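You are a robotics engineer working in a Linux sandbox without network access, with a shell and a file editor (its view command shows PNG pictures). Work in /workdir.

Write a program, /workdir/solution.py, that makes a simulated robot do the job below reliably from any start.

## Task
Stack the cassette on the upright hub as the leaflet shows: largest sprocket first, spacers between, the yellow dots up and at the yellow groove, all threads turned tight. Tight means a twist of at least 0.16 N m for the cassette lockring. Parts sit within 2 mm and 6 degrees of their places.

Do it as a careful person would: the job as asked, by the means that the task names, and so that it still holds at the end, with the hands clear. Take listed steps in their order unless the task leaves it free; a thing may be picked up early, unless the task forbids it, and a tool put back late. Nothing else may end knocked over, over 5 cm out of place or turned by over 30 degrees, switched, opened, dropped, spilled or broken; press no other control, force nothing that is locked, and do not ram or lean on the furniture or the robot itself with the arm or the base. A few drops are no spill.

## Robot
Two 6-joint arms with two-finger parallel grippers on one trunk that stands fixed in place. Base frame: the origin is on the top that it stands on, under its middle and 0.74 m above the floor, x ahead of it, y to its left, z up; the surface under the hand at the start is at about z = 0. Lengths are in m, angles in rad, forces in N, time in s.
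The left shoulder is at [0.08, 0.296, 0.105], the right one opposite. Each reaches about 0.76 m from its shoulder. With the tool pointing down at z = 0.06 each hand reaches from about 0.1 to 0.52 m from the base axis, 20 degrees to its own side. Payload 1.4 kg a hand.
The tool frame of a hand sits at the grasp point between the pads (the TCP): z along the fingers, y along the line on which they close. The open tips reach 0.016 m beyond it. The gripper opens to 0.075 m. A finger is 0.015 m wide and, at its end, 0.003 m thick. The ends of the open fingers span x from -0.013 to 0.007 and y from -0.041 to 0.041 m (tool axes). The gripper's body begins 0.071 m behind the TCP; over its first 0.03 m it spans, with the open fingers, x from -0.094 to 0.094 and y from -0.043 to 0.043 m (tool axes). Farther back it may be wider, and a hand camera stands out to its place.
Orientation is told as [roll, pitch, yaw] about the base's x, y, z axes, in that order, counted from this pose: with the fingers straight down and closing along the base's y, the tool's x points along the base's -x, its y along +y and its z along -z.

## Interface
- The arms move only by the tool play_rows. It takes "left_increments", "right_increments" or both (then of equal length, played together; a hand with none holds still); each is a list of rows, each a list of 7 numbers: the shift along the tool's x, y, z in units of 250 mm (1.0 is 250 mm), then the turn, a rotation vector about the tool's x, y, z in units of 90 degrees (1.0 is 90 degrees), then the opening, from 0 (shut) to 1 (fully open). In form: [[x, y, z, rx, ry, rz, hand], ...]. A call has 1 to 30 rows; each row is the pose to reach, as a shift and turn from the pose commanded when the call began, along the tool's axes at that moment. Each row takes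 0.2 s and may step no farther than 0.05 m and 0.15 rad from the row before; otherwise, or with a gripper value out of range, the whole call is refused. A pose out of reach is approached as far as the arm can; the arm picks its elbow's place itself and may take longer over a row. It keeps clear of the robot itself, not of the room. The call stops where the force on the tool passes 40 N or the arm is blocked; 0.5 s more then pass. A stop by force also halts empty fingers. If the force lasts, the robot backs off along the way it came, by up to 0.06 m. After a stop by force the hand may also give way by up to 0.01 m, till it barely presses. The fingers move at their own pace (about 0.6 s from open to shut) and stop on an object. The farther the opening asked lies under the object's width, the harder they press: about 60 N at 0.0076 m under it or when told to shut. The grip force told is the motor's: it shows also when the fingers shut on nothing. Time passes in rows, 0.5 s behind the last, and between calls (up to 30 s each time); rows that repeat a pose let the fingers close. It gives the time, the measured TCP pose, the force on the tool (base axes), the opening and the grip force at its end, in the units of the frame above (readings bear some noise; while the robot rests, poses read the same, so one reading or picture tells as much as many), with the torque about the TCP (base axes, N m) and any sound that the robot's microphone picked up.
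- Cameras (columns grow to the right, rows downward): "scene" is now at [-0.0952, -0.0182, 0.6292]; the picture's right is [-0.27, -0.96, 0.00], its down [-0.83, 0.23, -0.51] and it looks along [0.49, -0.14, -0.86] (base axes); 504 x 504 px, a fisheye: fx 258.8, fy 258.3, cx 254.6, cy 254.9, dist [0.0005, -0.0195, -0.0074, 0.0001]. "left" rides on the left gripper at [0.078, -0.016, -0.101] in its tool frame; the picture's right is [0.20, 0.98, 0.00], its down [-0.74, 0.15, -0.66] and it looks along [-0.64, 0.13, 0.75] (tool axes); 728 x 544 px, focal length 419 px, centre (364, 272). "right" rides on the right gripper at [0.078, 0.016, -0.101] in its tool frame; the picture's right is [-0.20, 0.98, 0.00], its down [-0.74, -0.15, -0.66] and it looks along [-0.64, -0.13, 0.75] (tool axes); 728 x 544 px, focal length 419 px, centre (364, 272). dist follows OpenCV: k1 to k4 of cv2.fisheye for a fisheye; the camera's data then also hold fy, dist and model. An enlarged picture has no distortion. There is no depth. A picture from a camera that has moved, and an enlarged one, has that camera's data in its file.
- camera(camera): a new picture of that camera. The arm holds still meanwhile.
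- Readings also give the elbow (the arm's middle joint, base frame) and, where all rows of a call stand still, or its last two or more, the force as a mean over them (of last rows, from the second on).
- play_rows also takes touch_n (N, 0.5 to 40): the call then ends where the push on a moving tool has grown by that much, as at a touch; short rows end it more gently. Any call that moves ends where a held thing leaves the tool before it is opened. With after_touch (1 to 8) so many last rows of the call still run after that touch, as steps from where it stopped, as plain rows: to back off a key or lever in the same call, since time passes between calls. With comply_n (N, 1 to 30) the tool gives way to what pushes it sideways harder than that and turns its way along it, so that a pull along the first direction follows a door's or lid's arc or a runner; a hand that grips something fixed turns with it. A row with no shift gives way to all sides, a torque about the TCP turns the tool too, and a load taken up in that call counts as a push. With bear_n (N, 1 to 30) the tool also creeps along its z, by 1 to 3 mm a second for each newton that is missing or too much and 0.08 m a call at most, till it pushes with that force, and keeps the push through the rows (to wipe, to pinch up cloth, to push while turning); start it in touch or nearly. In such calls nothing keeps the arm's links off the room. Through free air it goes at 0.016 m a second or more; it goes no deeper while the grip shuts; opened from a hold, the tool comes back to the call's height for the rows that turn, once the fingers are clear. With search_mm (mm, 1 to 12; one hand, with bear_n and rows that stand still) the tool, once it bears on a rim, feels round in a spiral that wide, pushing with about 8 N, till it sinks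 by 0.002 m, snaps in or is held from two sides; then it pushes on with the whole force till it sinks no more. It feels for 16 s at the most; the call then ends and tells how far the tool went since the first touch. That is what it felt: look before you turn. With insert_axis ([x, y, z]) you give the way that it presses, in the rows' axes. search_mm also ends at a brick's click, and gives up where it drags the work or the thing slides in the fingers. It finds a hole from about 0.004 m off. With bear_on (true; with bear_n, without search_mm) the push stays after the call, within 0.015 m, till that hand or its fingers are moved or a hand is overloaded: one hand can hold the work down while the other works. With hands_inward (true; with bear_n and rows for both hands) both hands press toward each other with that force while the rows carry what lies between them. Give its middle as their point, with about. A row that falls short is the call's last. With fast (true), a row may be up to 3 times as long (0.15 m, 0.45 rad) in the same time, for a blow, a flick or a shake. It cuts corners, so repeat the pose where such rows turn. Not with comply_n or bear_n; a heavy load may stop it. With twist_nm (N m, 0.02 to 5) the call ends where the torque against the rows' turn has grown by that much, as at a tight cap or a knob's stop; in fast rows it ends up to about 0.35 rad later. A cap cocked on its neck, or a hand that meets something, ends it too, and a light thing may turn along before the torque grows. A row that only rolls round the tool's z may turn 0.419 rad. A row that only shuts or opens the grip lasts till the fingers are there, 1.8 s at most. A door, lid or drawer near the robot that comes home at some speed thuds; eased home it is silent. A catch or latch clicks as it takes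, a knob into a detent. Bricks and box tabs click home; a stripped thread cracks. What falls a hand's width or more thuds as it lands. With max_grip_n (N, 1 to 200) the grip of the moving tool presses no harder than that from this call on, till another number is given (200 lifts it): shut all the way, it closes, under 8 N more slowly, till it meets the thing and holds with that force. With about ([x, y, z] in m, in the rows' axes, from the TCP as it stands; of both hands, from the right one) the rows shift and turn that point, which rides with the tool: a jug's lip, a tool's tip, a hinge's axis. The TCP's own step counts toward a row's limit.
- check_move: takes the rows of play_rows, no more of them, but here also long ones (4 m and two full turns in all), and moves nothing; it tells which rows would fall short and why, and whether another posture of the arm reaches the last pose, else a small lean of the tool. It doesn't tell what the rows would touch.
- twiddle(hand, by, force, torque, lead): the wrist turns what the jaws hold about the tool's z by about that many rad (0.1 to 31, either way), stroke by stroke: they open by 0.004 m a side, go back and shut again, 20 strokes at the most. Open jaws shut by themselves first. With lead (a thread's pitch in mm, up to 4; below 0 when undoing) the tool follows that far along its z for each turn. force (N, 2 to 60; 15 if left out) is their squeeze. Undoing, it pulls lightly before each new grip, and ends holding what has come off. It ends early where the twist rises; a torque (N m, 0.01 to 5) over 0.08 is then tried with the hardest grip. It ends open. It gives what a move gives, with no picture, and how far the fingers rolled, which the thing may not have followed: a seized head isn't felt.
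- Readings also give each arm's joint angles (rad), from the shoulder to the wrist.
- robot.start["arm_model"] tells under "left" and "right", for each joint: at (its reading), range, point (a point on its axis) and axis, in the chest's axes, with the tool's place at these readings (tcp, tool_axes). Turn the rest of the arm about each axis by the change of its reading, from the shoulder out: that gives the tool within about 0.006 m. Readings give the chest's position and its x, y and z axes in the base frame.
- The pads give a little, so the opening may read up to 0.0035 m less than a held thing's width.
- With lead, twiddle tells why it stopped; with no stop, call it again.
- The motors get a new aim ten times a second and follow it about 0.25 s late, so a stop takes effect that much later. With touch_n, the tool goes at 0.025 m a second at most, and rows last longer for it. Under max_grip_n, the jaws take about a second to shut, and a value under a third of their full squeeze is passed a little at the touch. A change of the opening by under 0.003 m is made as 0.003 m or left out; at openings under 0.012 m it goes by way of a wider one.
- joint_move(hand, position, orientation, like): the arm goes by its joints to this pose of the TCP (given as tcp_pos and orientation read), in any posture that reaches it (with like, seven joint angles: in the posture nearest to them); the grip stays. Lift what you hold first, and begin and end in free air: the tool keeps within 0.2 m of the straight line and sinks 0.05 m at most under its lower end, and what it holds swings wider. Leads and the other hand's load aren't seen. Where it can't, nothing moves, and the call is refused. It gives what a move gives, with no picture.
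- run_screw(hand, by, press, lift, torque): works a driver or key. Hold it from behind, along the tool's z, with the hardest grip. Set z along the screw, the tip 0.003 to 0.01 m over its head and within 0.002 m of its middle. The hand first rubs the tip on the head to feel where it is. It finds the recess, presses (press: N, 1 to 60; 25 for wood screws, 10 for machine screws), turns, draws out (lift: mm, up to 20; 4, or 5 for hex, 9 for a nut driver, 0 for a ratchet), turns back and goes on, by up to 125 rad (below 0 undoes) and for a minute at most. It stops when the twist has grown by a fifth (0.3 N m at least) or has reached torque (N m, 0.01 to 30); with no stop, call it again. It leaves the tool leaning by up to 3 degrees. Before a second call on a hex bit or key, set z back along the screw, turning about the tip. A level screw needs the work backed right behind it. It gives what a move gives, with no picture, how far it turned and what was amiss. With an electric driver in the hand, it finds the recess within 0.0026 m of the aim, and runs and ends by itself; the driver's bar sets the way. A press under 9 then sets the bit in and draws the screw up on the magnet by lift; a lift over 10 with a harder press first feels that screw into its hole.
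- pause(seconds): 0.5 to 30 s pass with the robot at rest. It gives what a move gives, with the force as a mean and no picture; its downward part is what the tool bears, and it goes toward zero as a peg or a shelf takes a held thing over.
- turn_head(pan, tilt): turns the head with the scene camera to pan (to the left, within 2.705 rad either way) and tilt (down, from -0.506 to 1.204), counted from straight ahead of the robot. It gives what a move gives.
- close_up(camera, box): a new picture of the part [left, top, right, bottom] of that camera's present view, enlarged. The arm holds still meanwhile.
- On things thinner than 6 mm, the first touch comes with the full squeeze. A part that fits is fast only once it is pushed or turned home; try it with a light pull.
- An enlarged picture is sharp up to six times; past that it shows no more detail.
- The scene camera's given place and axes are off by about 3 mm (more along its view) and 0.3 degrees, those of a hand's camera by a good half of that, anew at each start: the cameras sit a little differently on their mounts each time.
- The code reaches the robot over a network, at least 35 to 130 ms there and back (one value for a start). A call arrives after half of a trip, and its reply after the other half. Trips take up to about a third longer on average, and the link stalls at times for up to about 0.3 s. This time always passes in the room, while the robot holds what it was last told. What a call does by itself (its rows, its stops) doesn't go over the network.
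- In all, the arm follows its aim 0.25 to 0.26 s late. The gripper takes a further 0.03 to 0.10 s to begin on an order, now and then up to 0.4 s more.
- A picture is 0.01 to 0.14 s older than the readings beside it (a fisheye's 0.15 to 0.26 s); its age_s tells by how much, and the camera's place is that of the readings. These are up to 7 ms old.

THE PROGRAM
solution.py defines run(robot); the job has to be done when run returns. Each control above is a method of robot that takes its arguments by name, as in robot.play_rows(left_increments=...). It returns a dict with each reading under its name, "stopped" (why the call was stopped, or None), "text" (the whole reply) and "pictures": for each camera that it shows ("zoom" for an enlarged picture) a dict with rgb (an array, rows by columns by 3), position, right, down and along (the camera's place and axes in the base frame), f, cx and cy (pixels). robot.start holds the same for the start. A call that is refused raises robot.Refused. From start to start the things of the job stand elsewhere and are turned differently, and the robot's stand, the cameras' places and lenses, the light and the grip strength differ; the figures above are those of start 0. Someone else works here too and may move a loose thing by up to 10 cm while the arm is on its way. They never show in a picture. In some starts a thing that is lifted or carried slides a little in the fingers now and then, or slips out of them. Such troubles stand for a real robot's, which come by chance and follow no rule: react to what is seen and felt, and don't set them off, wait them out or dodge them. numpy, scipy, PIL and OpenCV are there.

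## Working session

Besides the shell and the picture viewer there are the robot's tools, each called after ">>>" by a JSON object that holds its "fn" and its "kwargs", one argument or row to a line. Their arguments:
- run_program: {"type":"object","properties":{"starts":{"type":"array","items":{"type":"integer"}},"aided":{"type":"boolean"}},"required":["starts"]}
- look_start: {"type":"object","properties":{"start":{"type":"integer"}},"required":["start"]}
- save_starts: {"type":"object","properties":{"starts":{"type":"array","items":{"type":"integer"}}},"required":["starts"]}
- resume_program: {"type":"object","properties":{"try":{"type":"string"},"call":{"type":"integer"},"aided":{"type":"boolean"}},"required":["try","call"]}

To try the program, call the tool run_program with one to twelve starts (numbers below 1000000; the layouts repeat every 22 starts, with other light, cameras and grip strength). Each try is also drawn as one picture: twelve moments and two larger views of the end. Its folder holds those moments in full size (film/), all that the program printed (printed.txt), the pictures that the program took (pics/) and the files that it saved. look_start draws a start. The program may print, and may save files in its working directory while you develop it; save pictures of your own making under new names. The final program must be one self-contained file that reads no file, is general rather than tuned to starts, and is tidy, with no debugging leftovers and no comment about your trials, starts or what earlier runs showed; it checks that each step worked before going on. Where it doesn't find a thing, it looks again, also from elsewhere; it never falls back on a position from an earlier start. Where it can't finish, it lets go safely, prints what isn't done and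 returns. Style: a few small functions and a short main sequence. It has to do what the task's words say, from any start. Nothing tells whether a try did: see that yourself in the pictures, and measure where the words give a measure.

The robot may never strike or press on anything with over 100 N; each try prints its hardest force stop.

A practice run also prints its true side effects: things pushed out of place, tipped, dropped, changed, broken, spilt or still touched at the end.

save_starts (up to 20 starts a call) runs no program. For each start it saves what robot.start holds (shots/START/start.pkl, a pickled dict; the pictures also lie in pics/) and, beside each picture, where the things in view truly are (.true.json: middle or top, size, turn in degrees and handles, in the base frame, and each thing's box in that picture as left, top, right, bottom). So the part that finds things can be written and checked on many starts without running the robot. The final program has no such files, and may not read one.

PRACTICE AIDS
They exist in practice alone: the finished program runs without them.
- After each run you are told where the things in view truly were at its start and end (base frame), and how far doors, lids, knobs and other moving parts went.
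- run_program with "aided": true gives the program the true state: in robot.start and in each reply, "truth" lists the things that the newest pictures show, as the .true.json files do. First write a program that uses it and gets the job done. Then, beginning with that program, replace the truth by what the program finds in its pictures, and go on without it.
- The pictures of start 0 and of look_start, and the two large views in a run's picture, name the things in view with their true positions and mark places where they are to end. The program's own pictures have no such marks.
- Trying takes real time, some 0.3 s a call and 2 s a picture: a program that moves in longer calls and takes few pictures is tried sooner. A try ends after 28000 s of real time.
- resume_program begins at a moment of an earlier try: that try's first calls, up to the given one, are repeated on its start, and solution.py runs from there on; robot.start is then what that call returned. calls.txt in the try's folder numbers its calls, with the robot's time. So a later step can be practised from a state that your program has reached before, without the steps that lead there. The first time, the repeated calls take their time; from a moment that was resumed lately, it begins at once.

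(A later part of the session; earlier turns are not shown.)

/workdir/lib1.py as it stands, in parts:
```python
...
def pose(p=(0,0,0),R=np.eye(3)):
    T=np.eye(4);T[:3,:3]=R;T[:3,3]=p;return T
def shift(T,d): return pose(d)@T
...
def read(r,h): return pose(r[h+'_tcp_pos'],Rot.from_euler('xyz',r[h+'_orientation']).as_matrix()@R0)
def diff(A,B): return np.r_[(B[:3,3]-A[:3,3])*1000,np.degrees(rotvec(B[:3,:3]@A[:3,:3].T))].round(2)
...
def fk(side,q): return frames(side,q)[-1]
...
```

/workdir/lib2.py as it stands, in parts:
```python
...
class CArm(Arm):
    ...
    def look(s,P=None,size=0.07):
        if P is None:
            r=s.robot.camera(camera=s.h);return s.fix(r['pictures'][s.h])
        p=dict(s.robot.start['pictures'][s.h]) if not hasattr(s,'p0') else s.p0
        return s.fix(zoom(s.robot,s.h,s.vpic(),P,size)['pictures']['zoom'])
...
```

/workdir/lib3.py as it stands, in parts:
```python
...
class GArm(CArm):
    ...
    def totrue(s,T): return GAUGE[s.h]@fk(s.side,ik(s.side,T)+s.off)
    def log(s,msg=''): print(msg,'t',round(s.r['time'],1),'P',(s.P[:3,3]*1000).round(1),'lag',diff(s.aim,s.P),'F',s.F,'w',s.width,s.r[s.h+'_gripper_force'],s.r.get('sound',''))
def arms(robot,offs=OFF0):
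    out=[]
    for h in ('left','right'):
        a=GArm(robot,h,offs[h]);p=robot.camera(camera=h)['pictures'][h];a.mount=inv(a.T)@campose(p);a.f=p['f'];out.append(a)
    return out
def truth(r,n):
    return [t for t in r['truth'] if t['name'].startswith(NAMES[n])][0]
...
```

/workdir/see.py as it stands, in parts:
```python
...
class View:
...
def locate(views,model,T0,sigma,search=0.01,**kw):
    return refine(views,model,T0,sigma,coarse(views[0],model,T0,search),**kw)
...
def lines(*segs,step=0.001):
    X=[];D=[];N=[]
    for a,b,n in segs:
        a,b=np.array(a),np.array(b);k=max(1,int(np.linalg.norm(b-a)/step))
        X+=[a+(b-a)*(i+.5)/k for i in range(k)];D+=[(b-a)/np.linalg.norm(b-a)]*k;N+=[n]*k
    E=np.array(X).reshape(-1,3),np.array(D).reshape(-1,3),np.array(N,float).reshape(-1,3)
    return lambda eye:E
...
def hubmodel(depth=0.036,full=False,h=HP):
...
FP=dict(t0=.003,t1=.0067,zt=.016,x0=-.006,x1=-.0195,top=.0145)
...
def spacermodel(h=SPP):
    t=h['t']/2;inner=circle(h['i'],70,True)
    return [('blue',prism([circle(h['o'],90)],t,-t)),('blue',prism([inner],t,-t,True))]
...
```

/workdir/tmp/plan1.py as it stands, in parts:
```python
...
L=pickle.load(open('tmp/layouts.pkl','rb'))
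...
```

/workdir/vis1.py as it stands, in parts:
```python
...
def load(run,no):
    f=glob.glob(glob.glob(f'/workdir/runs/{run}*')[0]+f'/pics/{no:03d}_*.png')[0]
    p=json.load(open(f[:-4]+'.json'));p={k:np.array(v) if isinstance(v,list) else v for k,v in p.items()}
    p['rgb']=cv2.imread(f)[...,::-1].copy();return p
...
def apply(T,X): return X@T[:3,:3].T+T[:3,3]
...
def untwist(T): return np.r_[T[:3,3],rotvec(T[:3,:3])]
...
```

```bash
cd /workdir && cat see.py models.py vis1.py
```

```text
from models import *
TINTS={'light':[[.33,.34,.33]],'dark':[[-.33,-.34,-.33]],'yellow':[[.5,.5,-1]],'blue':[[-1,0,1]],'red':[[1,-1,0]],'any':np.eye(3)*0.7}
class View:
    def __init__(s,p):
        s.rgb=p['rgb'];s.C=campose(p);s.f=p['f'];s.c=np.array([p['cx'],p['cy']])-0.5;s.tints={}
    def project(s,Xc): return Xc[...,:2]/Xc[...,2:]*s.f+s.c
    def tint(s,name):
        if name not in s.tints:
            s.tints[name]=cv2.GaussianBlur(s.rgb.astype(np.float32),(0,0),0.8)@np.float32(TINTS[name]).T/255
        return s.tints[name]
def sample(img,S):
    S=S.astype(np.float32)
    return cv2.remap(img,S[...,0],S[...,1],cv2.INTER_LINEAR,borderMode=cv2.BORDER_REPLICATE).reshape(*S.shape[:2],-1)
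def outline(v,T,edges):
    TC=inv(v.C)@T;X,D,N=edges(inv(TC)[:3,3]);Xc=apply(TC,X);uv=v.project(Xc)
    t=v.project(apply(TC,X+1e-4*D))-uv;n=np.c_[-t[:,1],t[:,0]];n/=np.linalg.norm(n,axis=1)[:,None]+1e-12
    n*=np.sign(((v.project(apply(TC,X+1e-4*N))-uv)*n).sum(1))[:,None]
    G=np.c_[n,-(n*Xc[:,:2]).sum(1)/Xc[:,2]]*v.f/Xc[:,2:]@TC[:3,:3]
    seen=(uv>2).all(1)&(uv<np.array(v.rgb.shape[1::-1])-3).all(1)&(Xc[:,2]>0.02)
    return uv[seen],n[seen],np.c_[G,np.cross(X,G)][seen]
def slope(d,name): return np.linalg.norm(d,axis=-1) if name=='any' else d[...,0]
def coarse(v,model,T,reach):
    """shifts T across the line of sight to where the model's edges match best"""
    z=(inv(v.C)@T)[2,3];w=reach*v.f/z;step=max(1.5,w/20);a=np.arange(-w,w+step,step)
    S=np.stack(np.meshgrid(a,a),-1).reshape(-1,2);score=0
    for name,edges in model:
        uv,n,_=outline(v,T,edges)
        if len(uv):
            P=uv[:,None]+S;d=n[:,None]*step
            score=score+np.clip(slope(sample(v.tint(name),P-d)-sample(v.tint(name),P+d),name),-0.05,0.12).sum(0)
    best=S[np.argmax(score*(1-0.1*(S**2).sum(1)/w**2))]
    return shift(T,v.C[:3,:2]@best*z/v.f)
def probe(v,name,edges,T,reach):
    uv,n,J=outline(v,T,edges)
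    if not len(uv): return np.zeros(0),J,np.zeros(0),np.zeros(0),uv,n
    w=int(max(3,reach*v.f/(inv(v.C)@T)[2,3]));s=np.arange(-w-1,w+2)
    prof=sample(v.tint(name),uv[:,None]+n[:,None]*s[None,:,None])
    g=slope(prof[:,:-2]-prof[:,2:],name)/2
    k=np.argmax(g*(1-0.5*(s[1:-1]/w)**2),1);k1=np.clip(k,1,g.shape[1]-2);i=np.arange(len(uv))
    a,b,c=g[i,k1-1],g[i,k1],g[i,k1+1]
    off=s[1:-1][k1]+np.clip((a-c)/(2*(a-2*b+c)-1e-9),-1,1)
    return off,J,((k==k1)&(b>0.008))*np.minimum(b/0.03,1),np.full(len(uv),max(1,w/4)),uv,n
def refine(views,model,T0,sigma,T=None,reaches=(0.002,0.0012,0.0007,0.0004),dbg=None):
    T=T0 if T is None else T;sigma=np.array(sigma,float)
    for reach in np.repeat(reaches,2):
        M=[probe(v,name,edges,T,reach) for v in views for name,edges in model]
        off,J,wt,sc=(np.concatenate([m[i] for m in M]) for i in range(4))
        x=np.zeros(6);e0=untwist(inv(T0)@T)
        for it in range(5):
            w=wt/(1+((off-J@x)/sc)**2)**2/sc**2
            A=J.T@(J*w[:,None])+np.diag(1/sigma**2)
            x=np.linalg.solve(A,J.T@(w*off)-e0/sigma**2)
        T=T@twist(x)
    r=off-J@x;inl=(wt>0)&(abs(r)<1.0)
    if dbg is not None:
        i0=0
        for v,m in zip([v for v in views for _ in model],M):
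            im=dbg.setdefault(id(v),(255*(v.rgb[...,::-1]/255)**0.7).astype(np.uint8).copy())
            for uv,n,o,g in zip(m[4],m[5],m[0],inl[i0:]):
                cv2.circle(im,tuple(int(a) for a in np.round((uv+n*o*g)*8)),9,(0,255,0) if g else (0,0,255),-1,cv2.LINE_AA,3)
            i0+=len(m[0])
    return T,dict(inl=round(float(inl.mean()),2),rms=round(float(np.sqrt((r[inl]**2).mean())),2) if inl.any() else 9,sd=(np.sqrt(np.diag(inv(A)))*[1e3,1e3,1e3,57,57,57]).round(2),r=r,good=inl,J=J,A=A,w=w,parts=[len(m[0]) for m in M])
def locate(views,model,T0,sigma,search=0.01,**kw):
    return refine(views,model,T0,sigma,coarse(views[0],model,T0,search),**kw)
def ring(r,z,inward=False,chamfer=0.0,n=60,side=0):
    P,N=circle(r,n,inward)
    def edges(eye):
        lean=(N*(eye[:2]-P)).sum(1)/max(eye[2]-z,1e-3)
        top=(lean<-1)[:,None]
        X=np.where(top,np.c_[P-N*chamfer,np.full(n,z)],np.c_[P,np.full(n,z-chamfer)]);N3=np.c_[N,np.zeros(n)]
        k=lean*side>=0
        return X[k],np.cross(Z,N3)[k],N3[k]
    return edges
def lines(*segs,step=0.001):
    X=[];D=[];N=[]
    for a,b,n in segs:
        a,b=np.array(a),np.array(b);k=max(1,int(np.linalg.norm(b-a)/step))
        X+=[a+(b-a)*(i+.5)/k for i in range(k)];D+=[(b-a)/np.linalg.norm(b-a)]*k;N+=[n]*k
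    E=np.array(X).reshape(-1,3),np.array(D).reshape(-1,3),np.array(N,float).reshape(-1,3)
    return lambda eye:E
HP=dict(capo=.00955,capi=.00595,capz=-.001,ch=.00047,sr=.01605,sw=.00262,sl=.0376,rim=.01497,out=.01722,ti=.01495)
def hubmodel(depth=0.036,full=False,h=HP):
    r,w=h['sr'],h['sw']
    segs=[((r,s*w,-0.001),(r,s*w,-depth+0.002),(0,s,0)) for s in (1,-1) if depth>0.004]+[((h['ti'],-0.002,0),(h['ti'],0.002,0),(-1,0,0.3))]
    if full: segs.append(((r,-0.002,-h['sl']),(r,0.002,-h['sl']),(0,0,-1)))
    def flanks(eye):
        a=np.arctan2(eye[1],eye[0]);b=np.arccos(h['out']/np.hypot(*eye[:2]));us=[np.array([np.cos(a+s*b),np.sin(a+s*b),0]) for s in (1,-1)]
        return lines(*[(u*h['out']-Z*0.004,u*h['out']-Z*min(depth,0.02),u) for u in us])(eye)
    m=[('light',ring(h['capo'],h['capz'],chamfer=h['ch'])),('light',ring(h['capi'],h['capz'],True,h['ch'],40)),('yellow',lines(*segs)),('light',ring(h['rim'],0,True,n=80,side=1))]
    return m+([('any',flanks)] if depth>0.008 else [])
FP=dict(t0=.003,t1=.0067,zt=.016,x0=-.006,x1=-.0195,top=.0145)
def fingermodel(width,h=FP):
    segs=[]
    for s in (1,-1):
        y=s*width/2
        segs+=[((.007,y+s*(h['t0']+(h['t1']-h['t0'])*.15),.013),(.007,y+s*h['t1'],-.004),(0,s,0)),((h['x0']-.001,y,.0149),(h['x1'],y,.001),(-1,0,1)),((.003,y,h['zt']),(-.005,y,h['zt']),(0,0,1))]
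        segs+=[((.007,y+s*.0003,h['top']),(.007,y+s*.0024,h['top']),(0,0,1))]*3
    return [('dark',lines(*segs,step=0.0007))]
SPP=dict(o=.02025,i=.0176,t=.00235)
def spacermodel(h=SPP):
    t=h['t']/2;inner=circle(h['i'],70,True)
    return [('blue',prism([circle(h['o'],90)],t,-t)),('blue',prism([inner],t,-t,True))]
LP=dict(o=.0198,i=.0102,t=.004)
def lockmodel(h=LP):
    return [('red',prism([circle(h['o'],120)],0,-h['t'])),('red',prism([circle(h['i'],60,True)],0,0,True))]
from lib3 import *
def polygon(P,step):
    """samples a closed counter-clockwise polygon away from its corners: points and outward normals"""
    X=[];N=[]
    for a,b in zip(P,np.roll(P,-1,0)):
        l=np.linalg.norm(b-a);k=max(1,int(round(l/step)))
        for t in (np.arange(k)+0.5)/k: X.append(a+(b-a)*t);N.append([(b-a)[1]/l,-(b-a)[0]/l])
    return np.array(X),np.array(N)
def turn2(a): return rz(a)[:2,:2]
def teeth(n,gul=0.00395,top=0.0019,flat=0.0033,arc=62):
    r=0.0127/2/np.sin(np.pi/n);P=[]
    for k in range(n):
        a=np.pi/2+2*np.pi*k/n
        P+=[turn2(a)@[r+top,y] for y in (-flat/2,flat/2)]
        P+=[turn2(a+np.pi/n)@[r-gul*np.cos(b),gul*np.sin(b)] for b in np.radians(np.linspace(-arc,arc,7))]
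    return polygon(np.array(P),0.002)
def bore():
    X=[];N=[]
    for k in range(9):
        for a,r in ((-4,.0165),(4,.0165),(16,.0176),(24,.0176)):
            u=turn2(np.radians(40*k+a))@[1,0];X.append(u*r);N.append(-u)
    return np.array(X),np.array(N)
def cog(n,hide=True): return prism([teeth(n),bore()],0.0008,-0.0008,hide)
def overlay(p,TC,P,im,col=(0,0,255),s=1):
    uv=project(p,apply(TC,P))
    for q in uv:
        if abs(q).max()<3000: cv2.circle(im,tuple(int(v) for v in np.round(((q+.5)*s-.5)*8)),8,col,-1,cv2.LINE_AA,3)
from lib1 import *
import glob
def load(run,no):
    f=glob.glob(glob.glob(f'/workdir/runs/{run}*')[0]+f'/pics/{no:03d}_*.png')[0]
    p=json.load(open(f[:-4]+'.json'));p={k:np.array(v) if isinstance(v,list) else v for k,v in p.items()}
    p['rgb']=cv2.imread(f)[...,::-1].copy();return p
def campose(p):
    u,_,v=np.linalg.svd(np.c_[p['right'],p['down'],p['along']]);return pose(p['position'],u@v)
def apply(T,X): return X@T[:3,:3].T+T[:3,3]
def twist(x): return pose(x[:3],Rot.from_rotvec(x[3:]).as_matrix())
def untwist(T): return np.r_[T[:3,3],rotvec(T[:3,:3])]
def project(p,Xc): return Xc[...,:2]/Xc[...,2:]*p['f']+[p['cx']-PC,p['cy']-PC]
PC=0.5
def tint(rgb,name):
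    im=cv2.GaussianBlur(rgb.astype(np.float32),(0,0),0.8);r,g,b=im[...,0],im[...,1],im[...,2];s=r+g+b+30
    if name=='blue': return ((b-r)/s)[...,None]
    if name=='red': return ((r-2*g+0*b)/s)[...,None]
    if name=='yellow': return ((np.minimum(r,g)-b)/s)[...,None]
    if name=='light': return np.sqrt(s/765)[...,None]
    return np.sqrt(im/255)
def circle(r,n=90,inward=False):
    a=np.arange(n)*2*np.pi/n;u=np.c_[np.cos(a),np.sin(a)];return r*u,-u if inward else u
def prism(loops,top,bottom,hide=False):
    P=np.vstack([l[0] for l in loops]);N=np.vstack([l[1] for l in loops])
    def edges(eye):
        facing=((eye[:2]-P)*N).sum(1)>0
        hi,lo=(top,bottom) if eye[2]>top else (bottom,top)
        X=np.c_[P,np.where(facing,lo,hi)];N3=np.c_[N,0*P[:,0]];D=np.cross([0,0,1],N3)
        k=~facing if hide else slice(None)
        return X[k],D[k],N3[k]
    return edges
def probe(p,img,signed,TC,X,D,N,reach):
    Xc=apply(TC,X);uv=project(p,Xc)
    t=project(p,apply(TC,X+1e-4*D))-uv;n=np.c_[-t[:,1],t[:,0]];n/=np.linalg.norm(n,axis=1)[:,None]+1e-12
    n*=np.sign(((project(p,apply(TC,X+1e-4*N))-uv)*n).sum(1))[:,None]
    w=int(max(3,reach*p['f']/np.median(Xc[:,2])));s=np.arange(-w-1,w+2)
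    S=(uv[:,None]+n[:,None]*s[None,:,None]).astype(np.float32)
    prof=cv2.remap(img,S[...,0],S[...,1],cv2.INTER_LINEAR,borderMode=cv2.BORDER_REPLICATE).reshape(len(X),len(s),-1)
    g=(prof[:,:-2]-prof[:,2:])/2;g=g[...,0] if signed else np.linalg.norm(g,axis=2)
    k=np.argmax(g*(1-0.5*(s[1:-1]/w)**2),1);k1=np.clip(k,1,g.shape[1]-2);i=np.arange(len(X))
    a,b,c=g[i,k1-1],g[i,k1],g[i,k1+1]
    off=s[1:-1][k1]+np.clip((a-c)/(2*(a-2*b+c)-1e-9),-1,1)
    H,W=img.shape[:2];inside=(uv>2).all(1)&(uv<[W-3,H-3]).all(1)&(Xc[:,2]>0.02)
    good=inside&(k==k1)&(b>0.008)
    G=np.c_[n,-(n*Xc[:,:2]).sum(1)/Xc[:,2]]*p['f']/Xc[:,2:]@TC[:3,:3]
    return off,np.c_[G,np.cross(X,G)],good,np.minimum(b/0.03,1),w,uv,n
def fit(items,T0,sigma,reaches=(0.003,0.002,0.001,0.0006,0.0004),dbg=None):
    """items: (pic, campose, tintname, edges)"""
    T=T0.copy();sigma=np.array(sigma,float);imgs=[tint(p['rgb'],c) for p,_,c,_ in items]
    for reach in reaches:
      for rep in range(2):
        M=[]
        for (p,C,c,e),img in zip(items,imgs):
            TC=inv(C)@T;M.append(probe(p,img,c!='any',TC,*e(inv(TC)[:3,3]),reach))
        off,J,good,wt=(np.concatenate([m[i] for m in M]) for i in range(4))
        sc=np.concatenate([np.full(len(m[0]),m[4]/4) for m in M])
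        x=np.zeros(6);e0=untwist(inv(T0)@T)
        for it in range(5):
            r=off-J@x;w=good*wt/(1+(r/sc)**2)**2/np.maximum(sc,1)**2
            A=J.T@(J*w[:,None])+np.diag(1/sigma**2)
            x=np.linalg.solve(A,J.T@(w*off)-e0/sigma**2)
        T=T@twist(x)
    r=off-J@x;inl=good&(abs(r)<1.0)
    if dbg is not None:
        i0=0
        for (p,C,c,e),m in zip(items,M):
            im=dbg.setdefault(id(p),p['rgb'][...,::-1].copy())
            for uv,n,o,g in zip(m[5],m[6],m[0],inl[i0:]):
                q=uv+n*o*g
                if np.isfinite(q).all() and abs(q).max()<2000: cv2.circle(im,tuple(int(v) for v in np.round(q*8)),8,(0,255,0) if g else (0,0,255),-1,cv2.LINE_AA,3)
            i0+=len(m[0])
    return T,dict(inl=round(inl.mean(),2),rms=round(float(np.sqrt((r[inl]**2).mean())),2) if inl.any() else 9,sd=np.sqrt(np.diag(inv(A)))*[1e3,1e3,1e3,57,57,57],r=r,good=inl,J=J)
SP=np.array([(0.024+0.072*i,0.082) for i in range(4)]+[(-0.012+0.072*i,0.152) for i in range(5)])
def rectify(p,TC,half,res=0.0001,z=0):
    a=np.arange(-half,half,res);X=np.dstack([*np.meshgrid(a,-a),np.full((len(a),len(a)),z)])
    uv=project(p,apply(TC,X)).astype(np.float32);return cv2.remap(p['rgb'][...,::-1],uv[...,0],uv[...,1],cv2.INTER_CUBIC)
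```

```bash
cd /workdir && cat solution.py; cat tmp/plan1.py; cat tmp/plan2.py; ls tmp; ls runs; python3 -c "
import pickle;L=pickle.load(open('tmp/layouts.pkl','rb'));print(type(L));print(L[0] if isinstance(L,(list,dict)) else L)"
```

```text
import sys; sys.path.insert(0,'/workdir')
from see import *
def run(robot):
    L,R=arms(robot);out=[]
    t=truth(robot.start,14);B=pose([*t['centre'][:2],0],rz(np.radians(t['yaw'])))
    for c,o in (((*SP[1],0.027),0.75),((0.09,0,0.025),0.85),((0.175,0,0.025),0.8),((0.26,0,0.028),0.75)):
        c=apply(B,np.array(c));T=pose(c,rz(np.radians(t['yaw']+90))@ry(-0.45)@R0)@pose([-0.003,0,-0.013])
        if c[1]<-0.33:
            rows=lambda Ts:[[float(x) for x in (*(D[:3,3]/0.25),*(rotvec(D[:3,:3])/(np.pi/2)),1)] for D in [inv(R.cmd)@R.toread(t) for t in Ts]]
            r=robot.check_move(right_increments=rows([shift(T,[0,0,0.04]),T]));print({k:v for k,v in r.items() if k!='pictures'},ik(-1,T))
            r=robot.check_move(right_increments=rows([shift(T,[0.05,0.05,0.04])]));print({k:v for k,v in r.items() if k!='pictures'})
            T=pose(c,rz(np.radians(t['yaw']+90))@ry(-0.15)@R0)@pose([-0.003,0,-0.013])
        R.to(shift(T,[0,0,0.04]),opening=o);R.to(shift(T,[0,0,0.012]),hold=3)
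        out.append((R.look(c,0.075),R.P,R.width));R.to(shift(T,[0,0,0.04]))
    pickle.dump(out,open('out.pkl','wb'))
import sys; sys.path.insert(0,'/workdir')
from lib1 import *
L=pickle.load(open('tmp/layouts.pkl','rb'))
RAD=np.array([149,133,117,101,89,77,69])/2000
def balls(side,q):
    F=frames(side,q);B=[]
    def add(T,pts,r):
        for p in pts: B.append([*(T[:3,:3]@np.array(p)+T[:3,3]),r])
    add(F[0],[(0,0,z) for z in (0.07,0.14,0.2,0.264)],0.045)
    add(F[1],[(x,0,0.06) for x in (0.03,0.09,0.14,0.19,0.245)],0.038)
    add(F[2],[(0.04,0,0.02),(0.074,0,0.065)],0.042)
    T=F[4]
    add(T,[(-0.044,0,z) for z in (-0.12,-0.15,-0.18)],0.032)
    add(T,[(x,y,-0.085) for x in (-0.075,-0.043,-0.012) for y in (-0.026,0.026)],0.024)
    add(T,[(0.085,-0.016*side,-0.112)],0.026);add(T,[(0.03,-0.008*side,-0.115)],0.012)
    add(T,[(-0.012,0,-0.045),(-0.04,0,-0.05)],0.024)
    return np.array(B)
def disc(B,c,n,R,half=0.001):
    d=B[:,:3]-c;a=d@n;r=np.linalg.norm(d-np.outer(a,n),axis=1)
    return (np.hypot(np.maximum(r-R,0),np.maximum(abs(a)-half,0))-B[:,3]).min()
Z=np.array([0,0,1.])
def clear(side,q,lay,k,at_hub):
    B=balls(side,q);hub=lay['hub']
    a=np.radians(lay['ryaw']-90);n=np.array([np.cos(a),np.sin(a),0])
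    c={}
    c['table']=(B[:,2]-B[:,3]).min()-0.012
    c['pole']=disc(B,np.array([-0.075,0,0.3]),Z,0.035,0.3)
    c['hub']=disc(B,np.array([*hub[:2],0.08]),Z,0.03,0.08)
    if k: c['stack']=disc(B,np.array([*hub[:2],0.123]),Z,0.075)
    for j in range(k+1,7):
        p=lay['s36']+(lay['s16']-lay['s36'])*j/6;p[2]=0.012+RAD[j]
        c[f'r{j}']=disc(B,p,n,RAD[j])
    c['otherbase']=disc(B,np.array([0.06,-0.3*side,0.1]),Z,0.06,0.1)
    m=min(c,key=c.get);return c[m],m
def option(lay,k,side,flip,phi):
    a=np.radians(lay['ryaw']-90);n=np.array([np.cos(a),np.sin(a),0])
    p=lay['s36']+(lay['s16']-lay['s36'])*k/6;p[2]=0.012+RAD[k]
    # part frame: z = dot face normal, x = toward dot
    P=pose(p,np.c_[Z,np.cross(-n,Z),-n]);H=pose([*lay['hub'][:2],0.17],rz(np.pi))
    u=np.array([np.cos(phi),np.sin(phi),0]);y=flip*Z
    G=pose(u*(RAD[k]+0.016-0.012),np.c_[np.cross(y,-u),y,-u])
    Ts=[P@G,shift(P@G,[0,0,0.03]),H@G,shift(H@G,[0,0,-0.04+0.004*k]),shift(H@G,[0,0,-0.04+0.004*k])@pose([0,0,-0.03])]
    ms=[];cs=[]
    for i,T in enumerate(Ts):
        q=ik(side,T);ms.append(margin(q))
        if ms[-1]<0: return -1,None
        cs.append(clear(side,q,lay,k,i>1))
    c=min(cs);return min(min(ms)/10,c[0]),(round(min(ms),2),int(np.argmin(ms)),round(c[0],3),c[1],cs.index(c))
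if __name__=='__main__':
  for s,lay in L.items():
    out=[]
    for k in range(7):
        best=max(((option(lay,k,side,flip,np.radians(phi)),side,flip,phi) for side in (1,-1) for flip in (1,-1) for phi in range(-80,81,5)),key=lambda x:x[0][0])
        out.append(f"{'LR'[best[1]<0]}{'+-'[best[2]<0]}{best[3]:3d} {best[0][0]*1000:4.0f}"+(f" {best[0][1]}" if 0.012>best[0][0]>-1 else ''))
    print(s,lay['hub'][:2],' | '.join(out).replace('np.float64',''))
import sys; sys.path.insert(0,'/workdir'); sys.path.insert(0,'/workdir/tmp')
import plan1
from plan1 import *
def clear(side,q,lay,k,at_hub):
    B=balls(side,q);hub=lay['hub']
    a=np.radians(lay['ryaw']-90);n=np.array([np.cos(a),np.sin(a),0])
    c={}
    c['table']=(B[:,2]-B[:,3]).min()-0.012
    c['pole']=disc(B,np.array([-0.01,0,0.3]),Z,0.03,0.3)
    c['hub']=disc(B,np.array([*hub[:2],0.08]),Z,0.03,0.08)+0.005
    if k: c['stack']=disc(B[:-2] if at_hub else B,np.array([*hub[:2],0.123]),Z,0.075)
    for j in range(k+1,7):
        p=lay['s36']+(lay['s16']-lay['s36'])*j/6;p[2]=0.012+RAD[j]
        c[f'r{j}']=disc(B,p,n,RAD[j])
    c['otherbase']=disc(B,np.array([0.06,-0.3*side,0.1]),Z,0.06,0.1)
    m=min(c,key=c.get);return c[m],m
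def grasp(k,flip,phi,beta,depth=0.012):
    u=np.array([np.cos(phi),np.sin(phi),0]);y=flip*Z;w=np.array([np.cos(phi+beta),np.sin(phi+beta),0])
    return pose(w*(RAD[k]-depth)+0.016*u,np.c_[np.cross(y,-u),y,-u])
def ok(side,Ts,lay,k,at_hub):
    for T in Ts:
        q=ik(side,T)
        if margin(q)<0.08 or clear(side,q,lay,k,at_hub)[0]<0.008: return False
    return True
def rackpose(lay,k):
    a=np.radians(lay['ryaw']-90);n=np.array([np.cos(a),np.sin(a),0])
    p=lay['s36']+(lay['s16']-lay['s36'])*k/6;p[2]=0.012+RAD[k]
    return pose(p,np.c_[Z,np.cross(-n,Z),-n])
def rng(v):
    if not v: return '-'
    v=sorted(set(v));o=[];a=v[0]
    for x,y in zip(v,v[1:]+[999]):
        if y-x>5: o.append(f'{a}..{x}');a=y
    return ','.join(o)
if __name__=='__main__':
  for s,lay in L.items():
    for k in (0,2,6):
        P=rackpose(lay,k);H=pose([*lay['hub'][:2],0.17],rz(np.pi));o=''
        for side in (1,-1):
            r=[];h=[]
            for phi in range(-130,131,5):
              for flip in (1,-1):
                for beta in ((0,-25,25,-50,50) if k<3 else (0,)):
                    G=grasp(k,flip,np.radians(phi),np.radians(beta))
                    if phi not in r and ok(side,[P@G,shift(P@G,[0,0,0.022]),P@G@pose([0,0,-0.025])],lay,k,False): r.append(phi)
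                    lo=shift(H@G,[0,0,-0.035+0.004*k])
                    if phi not in h and abs(beta)<30 and ok(side,[H@G,lo,lo@pose([0,0,-0.03])],lay,k,True): h.append(phi)
            o+=f"  {'LR'[side<0]} rack {rng(r):14s} hub {rng(h):14s}"
        print(f'{s:2d}',k,o)
C13.pkl
C17.pkl
C4.pkl
C40.pkl
C8.pkl
a.png
bundle.py
c1.py
c2.py
c3.py
cal.pkl
f1.py
f2.py
g1.py
g2.py
h1.py
h2.py
h3.py
h4.py
h5.py
ik.py
kin.py
l1.py
layouts.pkl
m0.png
m1.png
m1.py
m2.py
mont.py
plan1.py
plan2.py
s1.py
002_start1
004_start0
005_start0
006_start0
007_start0
008_start0
009_start0
009_start17
009_start9
010_start0
011_start0
012_start0
012_start9
013_start0
014_start0
015_start0
016_start0
017_start0
018_start0
019_start0
<class 'dict'>
{'hub': array([0.30913371, 0.05898936, 0.16      ]), 's36': array([0.486, 0.287, 0.086]), 's16': array([0.257, 0.267, 0.046]), 'ryaw': 95.0, 's14': array([ 0.273, -0.086,  0.025]), 'byaw': -95.0}
```

View /workdir/start0/pics/000_scene.png

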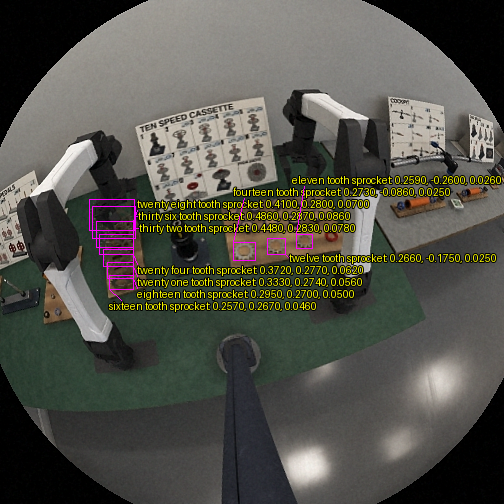

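```bash
cd /workdir && cat tmp/f2.py | head -40; cat tmp/bundle.py; cat sheet.py
```

```text
import sys; sys.path.insert(0,'/workdir');sys.path.insert(0,'/workdir/tmp')
from see import *
from bundle import bundle
from sheet import sheet
cases=[]
for s in range(22):
    st=pickle.load(open(f'shots/{s}/start.pkl','rb'))
    for h in ('left','right'):
        if h in st['pictures']: cases.append([[View(st['pictures'][h])],read(st,h),dict(width=st[h+'_gripper_width'])])
print(len(cases))
import see
ol=see.locate
import bundle as B
B.locate=lambda v,m,T,s:ol(v,m,T,s,search=0.004)
h,Ts=bundle(cases,fingermodel,FP,list(FP),[.001,.001,.001,.0001,.0001,.003],4,False)
D=np.array([untwist(inv(c[1])@T) for c,T in zip(cases,Ts)])*[1e3,1e3,1e3,57,57,57];print(D[::2].mean(0),D[1::2].mean(0),D.std(0))
dbg={}
for p,P,w in pickle.load(open('runs/019_start0/out.pkl','rb')):
    T,i=locate([View(p)],fingermodel(w,h),P,[.002,.002,.002,.0001,.0001,.003],search=0.004,dbg=dbg);print(untwist(inv(P)@T)*[1e3,1e3,1e3,57,57,57],i['inl'],i['sd']);dbg={len(dbg)*7+k:v for k,v in enumerate(dbg.values())}
sheet([d[230:] for d in dbg.values()][:2],cols=2,w=800)
import sys; sys.path.insert(0,'/workdir')
from see import *
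def bundle(cases,make,h,free,sigma,n=3,verbose=True):
    """cases: list of [views,T0,kw]; make(h,**kw)->model"""
    h=dict(h);Ts=[None]*len(cases)
    for it in range(n):
        H=np.eye(len(free))/0.001**2;g=np.zeros(len(free));infos=[]
        for ci,(views,T0,kw) in enumerate(cases):
            m=make(h=h,**kw)
            T,info=locate(views,m,T0,sigma) if Ts[ci] is None else refine(views,m,T0,sigma,Ts[ci],reaches=(.0007,.0004))
            Ts[ci]=T;infos.append(info)
            o=lambda m:[np.vstack([outline(v,T,e)[i] for v in views for _,e in m]) for i in (0,1)]
            uv,nn=o(m);K=[]
            for k in free:
                for e in (1e-6,-1e-6,1e-8):
                    u2=o(make(h={**h,k:h[k]+e},**kw))[0]
                    if len(u2)==len(uv): K.append(np.clip(((u2-uv)*nn).sum(1)/e,-1e5,1e5));break
            if len(uv)!=len(info['r']): continue
            K=np.array(K).T;J=info['J'];w=info['w'];B=K.T@(J*w[:,None]);H+=K.T@(K*w[:,None])-B@inv(info['A'])@B.T;g+=K.T@(w*info['r'])-B@inv(info['A'])@(J.T@(w*info['r']))*0
        d=np.linalg.solve(H,g)
        for k,x in zip(free,d): h[k]+=x
        print({k:round(h[k]*1000,2) for k in free},np.mean([i['inl'] for i in infos]).round(2))
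    print('sd',(np.sqrt(np.diag(inv(H)))*1000).round(2))
    if verbose:
        for c,T,info in zip(cases,Ts,infos):
            ps=np.cumsum([0]+info['parts'])
            print(diff(c[1],T),info['inl'],info['rms'],[round(float(np.median(info['r'][a:b])),2) if b>a else None for a,b in zip(ps,ps[1:])])
    return h,Ts
if __name__=='__main__':
    pics=pickle.load(open('runs/010_start0/hub.pkl','rb'))
    cases=[[[View(pics[i])],pose([.3086,.0602,.1627] if i<8 else [.3118,.0734,.165],rz(np.pi)),dict(full=True)] for i in (1,3,5,9,11,13)]
    bundle(cases,hubmodel,HP,['capi','capz','ch','sr','sw','sl','rim','out','ti'],[.005,.005,.005,.01,.01,.04],6)
import cv2,glob,sys,numpy as np,os
def sheet(files,out='tmp/a.png',cols=3,w=600):
    ims=[]
    for f in files:
        im=cv2.imread(f) if isinstance(f,str) else f
        h=int(w*544/728);s=min(w/im.shape[1],h/im.shape[0])
        im2=cv2.resize(im,None,fx=s,fy=s,interpolation=cv2.INTER_AREA)
        c=np.zeros((h,w,3),np.uint8);c[:min(h,im2.shape[0]),:min(w,im2.shape[1])]=im2[:h,:w]
        if isinstance(f,str): cv2.putText(c,os.path.basename(f)[:-4],(5,18),0,0.6,(0,255,255),2)
        ims.append(c)
    while len(ims)%cols: ims.append(np.zeros_like(ims[0]))
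    cv2.imwrite(out,np.vstack([np.hstack(ims[i:i+cols]) for i in range(0,len(ims),cols)]))
if __name__=='__main__':
    run=sorted(glob.glob(f'runs/{sys.argv[1]}*'))[-1];cols=int(sys.argv[2]);w=int(sys.argv[3])
    fs=[]
    for a in sys.argv[4:]: fs+=sorted(glob.glob(f'{run}/pics/{int(a):03d}_*.png')) if a.isdigit() else sorted(glob.glob(f'{run}/{a}'))
    sheet(fs,cols=cols,w=w)
```

```bash
cd /workdir && python3 - <<'E'
s=open('see.py').read()
a=s.index('FP=dict');b=s.index('SPP=')
s=s[:a]+'''FP=dict(t0=.00222,t1=.0058,zt=.01492,x0=-.00337,x1=-.01693,top=.0142)
def fingermodel(width,h=FP):
    segs=[]
    for s in (1,-1):
        y=s*width/2
        segs+=[((.006,y+s*(h['t0']+(h['t1']-h['t0'])*.15),.013),(.006,y+s*h['t1'],-.004),(0,s,0)),((h['x0']-.002,y,.0149),(h['x1']-.001,y,.001),(-1,0,1)),((.002,y,h['zt']),(-.006,y,h['zt']),(0,0,1))]
        segs+=[((.006,y+s*.0003,h['top']),(.006,y+s*.0024,h['top']),(0,0,1))]*3
    return [('dark',lines(*segs,step=0.0007))]
'''+s[b:]
open('see.py','w').write(s)
E
cat > lib4.py <<'E'
from see import *
LOG=[]
def note(*a): print(*a,file=open('log.txt','a'))
def keep(name,obj): LOG.append((name,obj));pickle.dump(LOG,open('out.pkl','wb'))
def state(a,msg=''): note(msg,'t',round(a.r['time'],1),'P',(a.P[:3,3]*1000).round(1),'lag',diff(a.aim,a.P),'F',a.F,'M',a.r[a.h+'_ft_torque'],'w',a.width,a.r[a.h+'_gripper_force'],a.r['stopped'] or '',[l for l in a.r['text'].split('\n') if 'sound' in l])
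def remount(a):
    p=a.look();T,i=locate([View(p)],fingermodel(a.width),a.P,[.002,.002,.002,.0001,.0001,.003],search=0.004)
    d=inv(a.P)@T;note('mount',untwist(d)*1000,i['inl']);a.fing=pose(d[:3,3])
    a.fix0=a.fix
    def fix(p):
        p=a.fix0(p);p['position']=p['position']-a.P[:3,:3]@d[:3,3];return p
    a.fix=fix
def edgegrip(heading,lean,h):
    """tool pose in the frame of a level part"""
    d=-(h/np.tan(max(lean,0.3))-h*np.tan(lean))/2
    d=max(d,-0.004)
    c=np.array([0.006,0,0.015])+h*np.array([-np.sin(lean),0,-np.cos(lean)])+d*np.array([np.cos(lean),0,-np.sin(lean)])
    return pose(R=rz(heading)@ry(-lean)@R0)@pose(-c)
LEVEL=[.005,.005,.005,.02,.02,.0001]
HUBS=[.005,.005,.005,.02,.02,.02]
def snap(a,T,size,items,name=''):
    p=a.look(T[:3,3],size);v=View(p);dbg={};out=[]
    for model,T0,sigma,search in items:
        T1,i=locate([v],model,T0,sigma,search,dbg=dbg);out.append(T1);note(name,'fit',(T1[:3,3]*1000).round(2),diff(T0,T1),i['inl'],i['rms'],i['sd'])
    keep(name,(p,a.P,a.width,out))
    if dbg: cv2.imwrite(f'd{len(LOG):02d}_{name}.png',list(dbg.values())[0])
    return out
def flat(T,yaw=None): return pose(T[:3,3],rz(np.arctan2(T[1,0],T[0,0]) if yaw is None else yaw))
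E
cat > solution.py <<'E'
import sys; sys.path.insert(0,'/workdir')
from lib4 import *
def run(robot):
    L,R=arms(robot)
    L.to(shift(L.aim,[-0.05,0.2,0.08]));remount(R)
    t=truth(robot.start,14);B=pose([*t['centre'][:2],0],rz(np.radians(t['yaw'])))
    H=pose([.3122,.065,.1636],rz(np.pi))
    for k,(i,lean) in enumerate(((5,0.45),(4,0.45))):
        S=pose(apply(B,np.array((*SP[i],0.0272))));G=edgegrip(np.radians(t['yaw']+90)+0.3,lean,0.0026)
        R.sw(shift(S@G,[0,0,0.03]),opening=0.7)
        S,=snap(R,S,0.09,[(spacermodel(),S,LEVEL,0.02)],'far');S=flat(S,0)
        R.to(shift(S@G,[0,0,0.008]),hold=2)
        S,=snap(R,S,0.06,[(spacermodel(),S,LEVEL,0.004)],'near');S=flat(S,0)
        note(R.st(S@G,tol=0.5));state(R,'down')
        snap(R,S,0.06,[(spacermodel(),S,LEVEL,0.004)],'down')
        R.to(R.aim,opening=0,hold=5,max_grip_n=200 if k==0 else 15);state(R,'shut')
        snap(R,S,0.06,[(spacermodel(),S,LEVEL,0.004)],'shut')
        R.to(shift(R.aim,[0,0,0.03]),step=0.01);state(R,'up')
        S=R.P@inv(G);S,=snap(R,S,0.06,[(spacermodel(),S,LEVEL,0.004)],'held');Gm=inv(S)@R.P;note('G',diff(G,Gm))
        D=pose(H[:3,3],rz(0.75-np.radians(t['yaw']+90)-0.3))
        note(ik(-1,shift(D@Gm,[0,0,0.02])))
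        R.sw(shift(R.aim,[0,0,0.12]));R.sw(shift(D@Gm,[0,0,0.02]));R.to(shift(D@Gm,[0,0,0.012]),hold=2)
        for j in range(2):
            S=R.P@inv(Gm);S,H1=snap(R,shift(H,[0,0,-0.005]),0.075,[(spacermodel(),S,[.002,.002,.002,.02,.02,.0001],0.002),(hubmodel(0.03),H,HUBS,0.005)],'hub')
            Gm=inv(S)@R.P;H=H1;D=pose(H[:3,3],H[:3,:3]@rz(np.pi)@flat(D)[:3,:3]);note('rel',diff(D,S))
            note(R.st(shift(D@Gm,[0,0,0.004]),tol=0.3,n=4))
        for z in (0.002,0,-0.002,-0.004):
            R.to(shift(R.aim,[0,0,-0.002]),hold=2);state(R,f'z{z}')
        S=R.P@inv(Gm);S,=snap(R,shift(H,[0,0,-0.005]),0.075,[(spacermodel(),S,[.002,.002,.002,.05,.05,.0001],0.002)],'in');note('rel',diff(D,S))
        R.to(R.aim,opening=0.7,hold=4);state(R,'open')
        R.to(shift(R.aim,[0,0,0.02]))
        S=shift(D,[0,0,-0.0364+0.00235*k]);snap(R,shift(H,[0,0,-0.02]),0.09,[(spacermodel(),S,LEVEL,0.002)],'seat')
E
```

```text
(no output)
```

>>> {"fn": "run_program", "kwargs": {
  "starts": [0],
  "aided": true
}}

```text
start 0: the program crashed; ended at 2 s after 3 calls; force stops 0; side effects: none; picture: runs/020_start0/film.png
truly, at the start (base frame, m): thirty six tooth sprocket middle [0.486, 0.287, 0.086], turned 95.0 degrees; thirty two tooth sprocket middle [0.448, 0.283, 0.078], turned 95.0 degrees; sprocket spacer middle [0.42, -0.158, 0.027], turned -95.0 degrees; twenty eight tooth sprocket middle [0.41, 0.28, 0.07], turned 95.0 degrees; sprocket spacer middle [0.414, -0.229, 0.027], turned -95.0 degrees; twenty four tooth sprocket middle [0.372, 0.277, 0.062], turned 95.0 degrees; sprocket spacer middle [0.408, -0.301, 0.027], turned -95.0 degrees; twenty one tooth sprocket middle [0.333, 0.274, 0.056], turned 95.0 degrees; sprocket spacer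 middle [0.402, -0.373, 0.027], turned -95.0 degrees; eighteen tooth sprocket middle [0.295, 0.27, 0.05], turned 95.0 degrees; sixteen tooth sprocket middle [0.257, 0.267, 0.046], turned 95.0 degrees; fourteen tooth sprocket middle [0.273, -0.086, 0.025], turned -95.0 degrees; sprocket spacer middle [0.341, -0.26, 0.027], turned -95.0 degrees; twelve tooth sprocket middle [0.266, -0.175, 0.025], turned -95.0 degrees; sprocket spacer middle [0.335, -0.331, 0.027], turned -95.0 degrees; eleven tooth sprocket middle [0.259, -0.26, 0.026], turned -95.0 degrees
truly, at the end (base frame, m): thirty six tooth sprocket middle [0.486, 0.287, 0.086], turned 95.0 degrees; thirty two tooth sprocket middle [0.448, 0.283, 0.078], turned 95.0 degrees; sprocket spacer middle [0.42, -0.158, 0.027], turned -95.0 degrees; twenty eight tooth sprocket middle [0.41, 0.28, 0.07], turned 95.0 degrees; sprocket spacer middle [0.414, -0.229, 0.027], turned -95.0 degrees; twenty four tooth sprocket middle [0.372, 0.277, 0.062], turned 95.0 degrees; sprocket spacer middle [0.408, -0.301, 0.027], turned -95.0 degrees; twenty one tooth sprocket middle [0.333, 0.274, 0.056], turned 95.0 degrees; sprocket spacer middle [0.402, -0.373, 0.027], turned -95.0 degrees; eighteen tooth sprocket middle [0.295, 0.27, 0.05], turned 95.0 degrees; sixteen tooth sprocket middle [0.257, 0.267, 0.046], turned 95.0 degrees; fourteen tooth sprocket middle [0.273, -0.086, 0.025], turned -95.0 degrees; sprocket spacer middle [0.341, -0.26, 0.027], turned -95.0 degrees; twelve tooth sprocket middle [0.266, -0.175, 0.025], turned -95.0 degrees; sprocket spacer middle [0.335, -0.331, 0.027], turned -95.0 degrees; eleven tooth sprocket middle [0.259, -0.26, 0.026], turned -95.0 degrees
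LIMIT -0.1972445891836352 [0.3554 0.3668 1.0527 1.7332 0.0051 0.3555]
['time: 1.7', 'left hand out of reach, approached as far as the arm can: row 4 (row 4: joint 4 at its end (1 is at the shoulder); short by 0.018 m and 0.0 rad)', "left joints allow a turn about the tool's z of: [2.094, -2.094]"] None
Traceback (most recent call last):
  File "solution.py", line 5, in run
    L.to(shift(L.aim,[-0.05,0.2,0.08]));remount(R)
    ~~~~^^^^^^^^^^^^^^^^^^^^^^^^^^^^^^^
  File "/workdir/lib2.py", line 13, in to
    def to(s,T,**kw): return s.go(s.toread(T),**kw)
                             ~~~~^^^^^^^^^^^^^^^^^^
  File "/workdir/lib1.py", line 66, in go
    return s.play(Ts,**kw)
           ~~~~~~^^^^^^^^^
  File "/workdir/lib1.py", line 58, in play
    if np.linalg.norm(diff(s.cmd,s.T)[:3])>15: print([l for l in s.r['text'].split('\n') if not l.startswith(('left_','right_','chest','head'))],s.r['stopped']);raise RuntimeError('short')
                                                                                                                                                                 ^^^^^^^^^^^^^^^^^^^^^^^^^^^
RuntimeError: short
```

```bash
cd /workdir && sed -i 's/L.to(shift(L.aim,\[-0.05,0.2,0.08\]))/L.swing(fk(1,np.array([0.9,-0.1,1.1,1.2,0,0])))/' solution.py && python3 -c "
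from lib1 import *
print(fk(1,np.array([0.9,-0.1,1.1,1.2,0,0])))"
```

```text
[[-0.3658 -0.7833  0.5026  0.2687]
 [-0.461   0.6216  0.6333  0.563 ]
 [-0.8085  0.     -0.5885  0.3736]
 [ 0.      0.      0.      1.    ]]
```

>>> {"fn": "run_program", "kwargs": {
  "starts": [0],
  "aided": true
}}

```text
start 0: the program crashed; ended at 41 s after 40 calls; force stops 1, the hardest at 40 N; side effects: cs pegs is still touched; picture: runs/021_start0/film.png
truly, at the start (base frame, m): thirty six tooth sprocket middle [0.486, 0.287, 0.086], turned 95.0 degrees; thirty two tooth sprocket middle [0.448, 0.283, 0.078], turned 95.0 degrees; sprocket spacer middle [0.42, -0.158, 0.027], turned -95.0 degrees; twenty eight tooth sprocket middle [0.41, 0.28, 0.07], turned 95.0 degrees; sprocket spacer middle [0.414, -0.229, 0.027], turned -95.0 degrees; twenty four tooth sprocket middle [0.372, 0.277, 0.062], turned 95.0 degrees; sprocket spacer middle [0.408, -0.301, 0.027], turned -95.0 degrees; twenty one tooth sprocket middle [0.333, 0.274, 0.056], turned 95.0 degrees; sprocket spacer middle [0.402, -0.373, 0.027], turned -95.0 degrees; eighteen tooth sprocket middle [0.295, 0.27, 0.05], turned 95.0 degrees; sixteen tooth sprocket middle [0.257, 0.267, 0.046], turned 95.0 degrees; fourteen tooth sprocket middle [0.273, -0.086, 0.025], turned -95.0 degrees; sprocket spacer middle [0.341, -0.26, 0.027], turned -95.0 degrees; twelve tooth sprocket middle [0.266, -0.175, 0.025], turned -95.0 degrees; sprocket spacer middle [0.335, -0.331, 0.027], turned -95.0 degrees; eleven tooth sprocket middle [0.259, -0.26, 0.026], turned -95.0 degrees
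truly, at the end (base frame, m): thirty six tooth sprocket middle [0.486, 0.287, 0.086], turned 95.0 degrees; sprocket spacer middle [0.425, -0.086, 0.027], turned -95.0 degrees; thirty two tooth sprocket middle [0.448, 0.283, 0.078], turned 95.0 degrees; twenty eight tooth sprocket middle [0.41, 0.28, 0.07], turned 95.0 degrees; twenty four tooth sprocket middle [0.372, 0.277, 0.062], turned 95.0 degrees; twenty one tooth sprocket middle [0.333, 0.274, 0.056], turned 95.0 degrees; eighteen tooth sprocket middle [0.295, 0.27, 0.05], turned 95.0 degrees; sprocket spacer middle [0.353, -0.116, 0.027], turned -95.0 degrees; sixteen tooth sprocket middle [0.257, 0.267, 0.046], turned 95.0 degrees; fourteen tooth sprocket middle [0.273, -0.086, 0.025], turned -95.0 degrees; twelve tooth sprocket middle [0.266, -0.175, 0.025], turned -95.0 degrees; eleven tooth sprocket middle [0.259, -0.26, 0.026], turned -95.0 degrees; cassette lockring middle [0.252, -0.345, 0.025], turned -95.0 degrees; spacer board middle [0.334, -0.223, 0.015], turned -95.0 degrees; cassette leaflet middle [0.617, -0.059, 0.133], turned -86.0 degrees; bronze sleeve middle [0.35, 0.525, 0.053], turned -90.0 degrees
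STOP stopped in row 3 (right hand): the force on the tool passed its limit at 40 N (the readings are from after the stop); the commanded pose is now the measured one
STOP stopped in row 10 (right hand): the arm was blocked (hand on something outside); the commanded pose is now the measured one
/workdir/see.py:62: RuntimeWarning: Mean of empty slice.
  return T,dict(inl=round(float(inl.mean()),2),rms=round(float(np.sqrt((r[inl]**2).mean())),2) if inl.any() else 9,sd=(np.sqrt(np.diag(inv(A)))*[1e3,1e3,1e3,57,57,57]).round(2),r=r,good=inl,J=J,A=A,w=w,parts=[len(m[0]) for m in M])
  ret = ret.dtype.type(ret / rcount)
STOP stopped in row 7 (right hand): the arm was blocked (hand on something outside); the commanded pose is now the measured one
STOP stopped in row 7 (right hand): the arm was blocked (hand on something outside); the commanded pose is now the measured one
['time: 40.9', "right joints allow a turn about the tool's z of: [1.92, -2.269]", 'stops so far: 4, the hardest at 40 N'] None
Traceback (most recent call last):
  File "solution.py", line 14, in run
    note(R.st(S@G,tol=0.5));state(R,'down')
         ~~~~^^^^^^^^^^^^^
  File "/workdir/lib2.py", line 15, in st
    def st(s,T,**kw): return s.settle(s.toread(T),**kw)
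                             ~~~~~~~~^^^^^^^^^^^^^^^^^^
  File "/workdir/lib1.py", line 78, in settle
    s.go(s.cmd@inv(s.T)@T,**kw)
    ~~~~^^^^^^^^^^^^^^^^^^^^^^^
  File "/workdir/lib1.py", line 66, in go
    return s.play(Ts,**kw)
           ~~~~~~^^^^^^^^^
  File "/workdir/lib1.py", line 58, in play
    if np.linalg.norm(diff(s.cmd,s.T)[:3])>15: print([l for l in s.r['text'].split('\n') if not l.startswith(('left_','right_','chest','head'))],s.r['stopped']);raise RuntimeError('short')
                                                                                                                                                                 ^^^^^^^^^^^^^^^^^^^^^^^^^^^
RuntimeError: short
```

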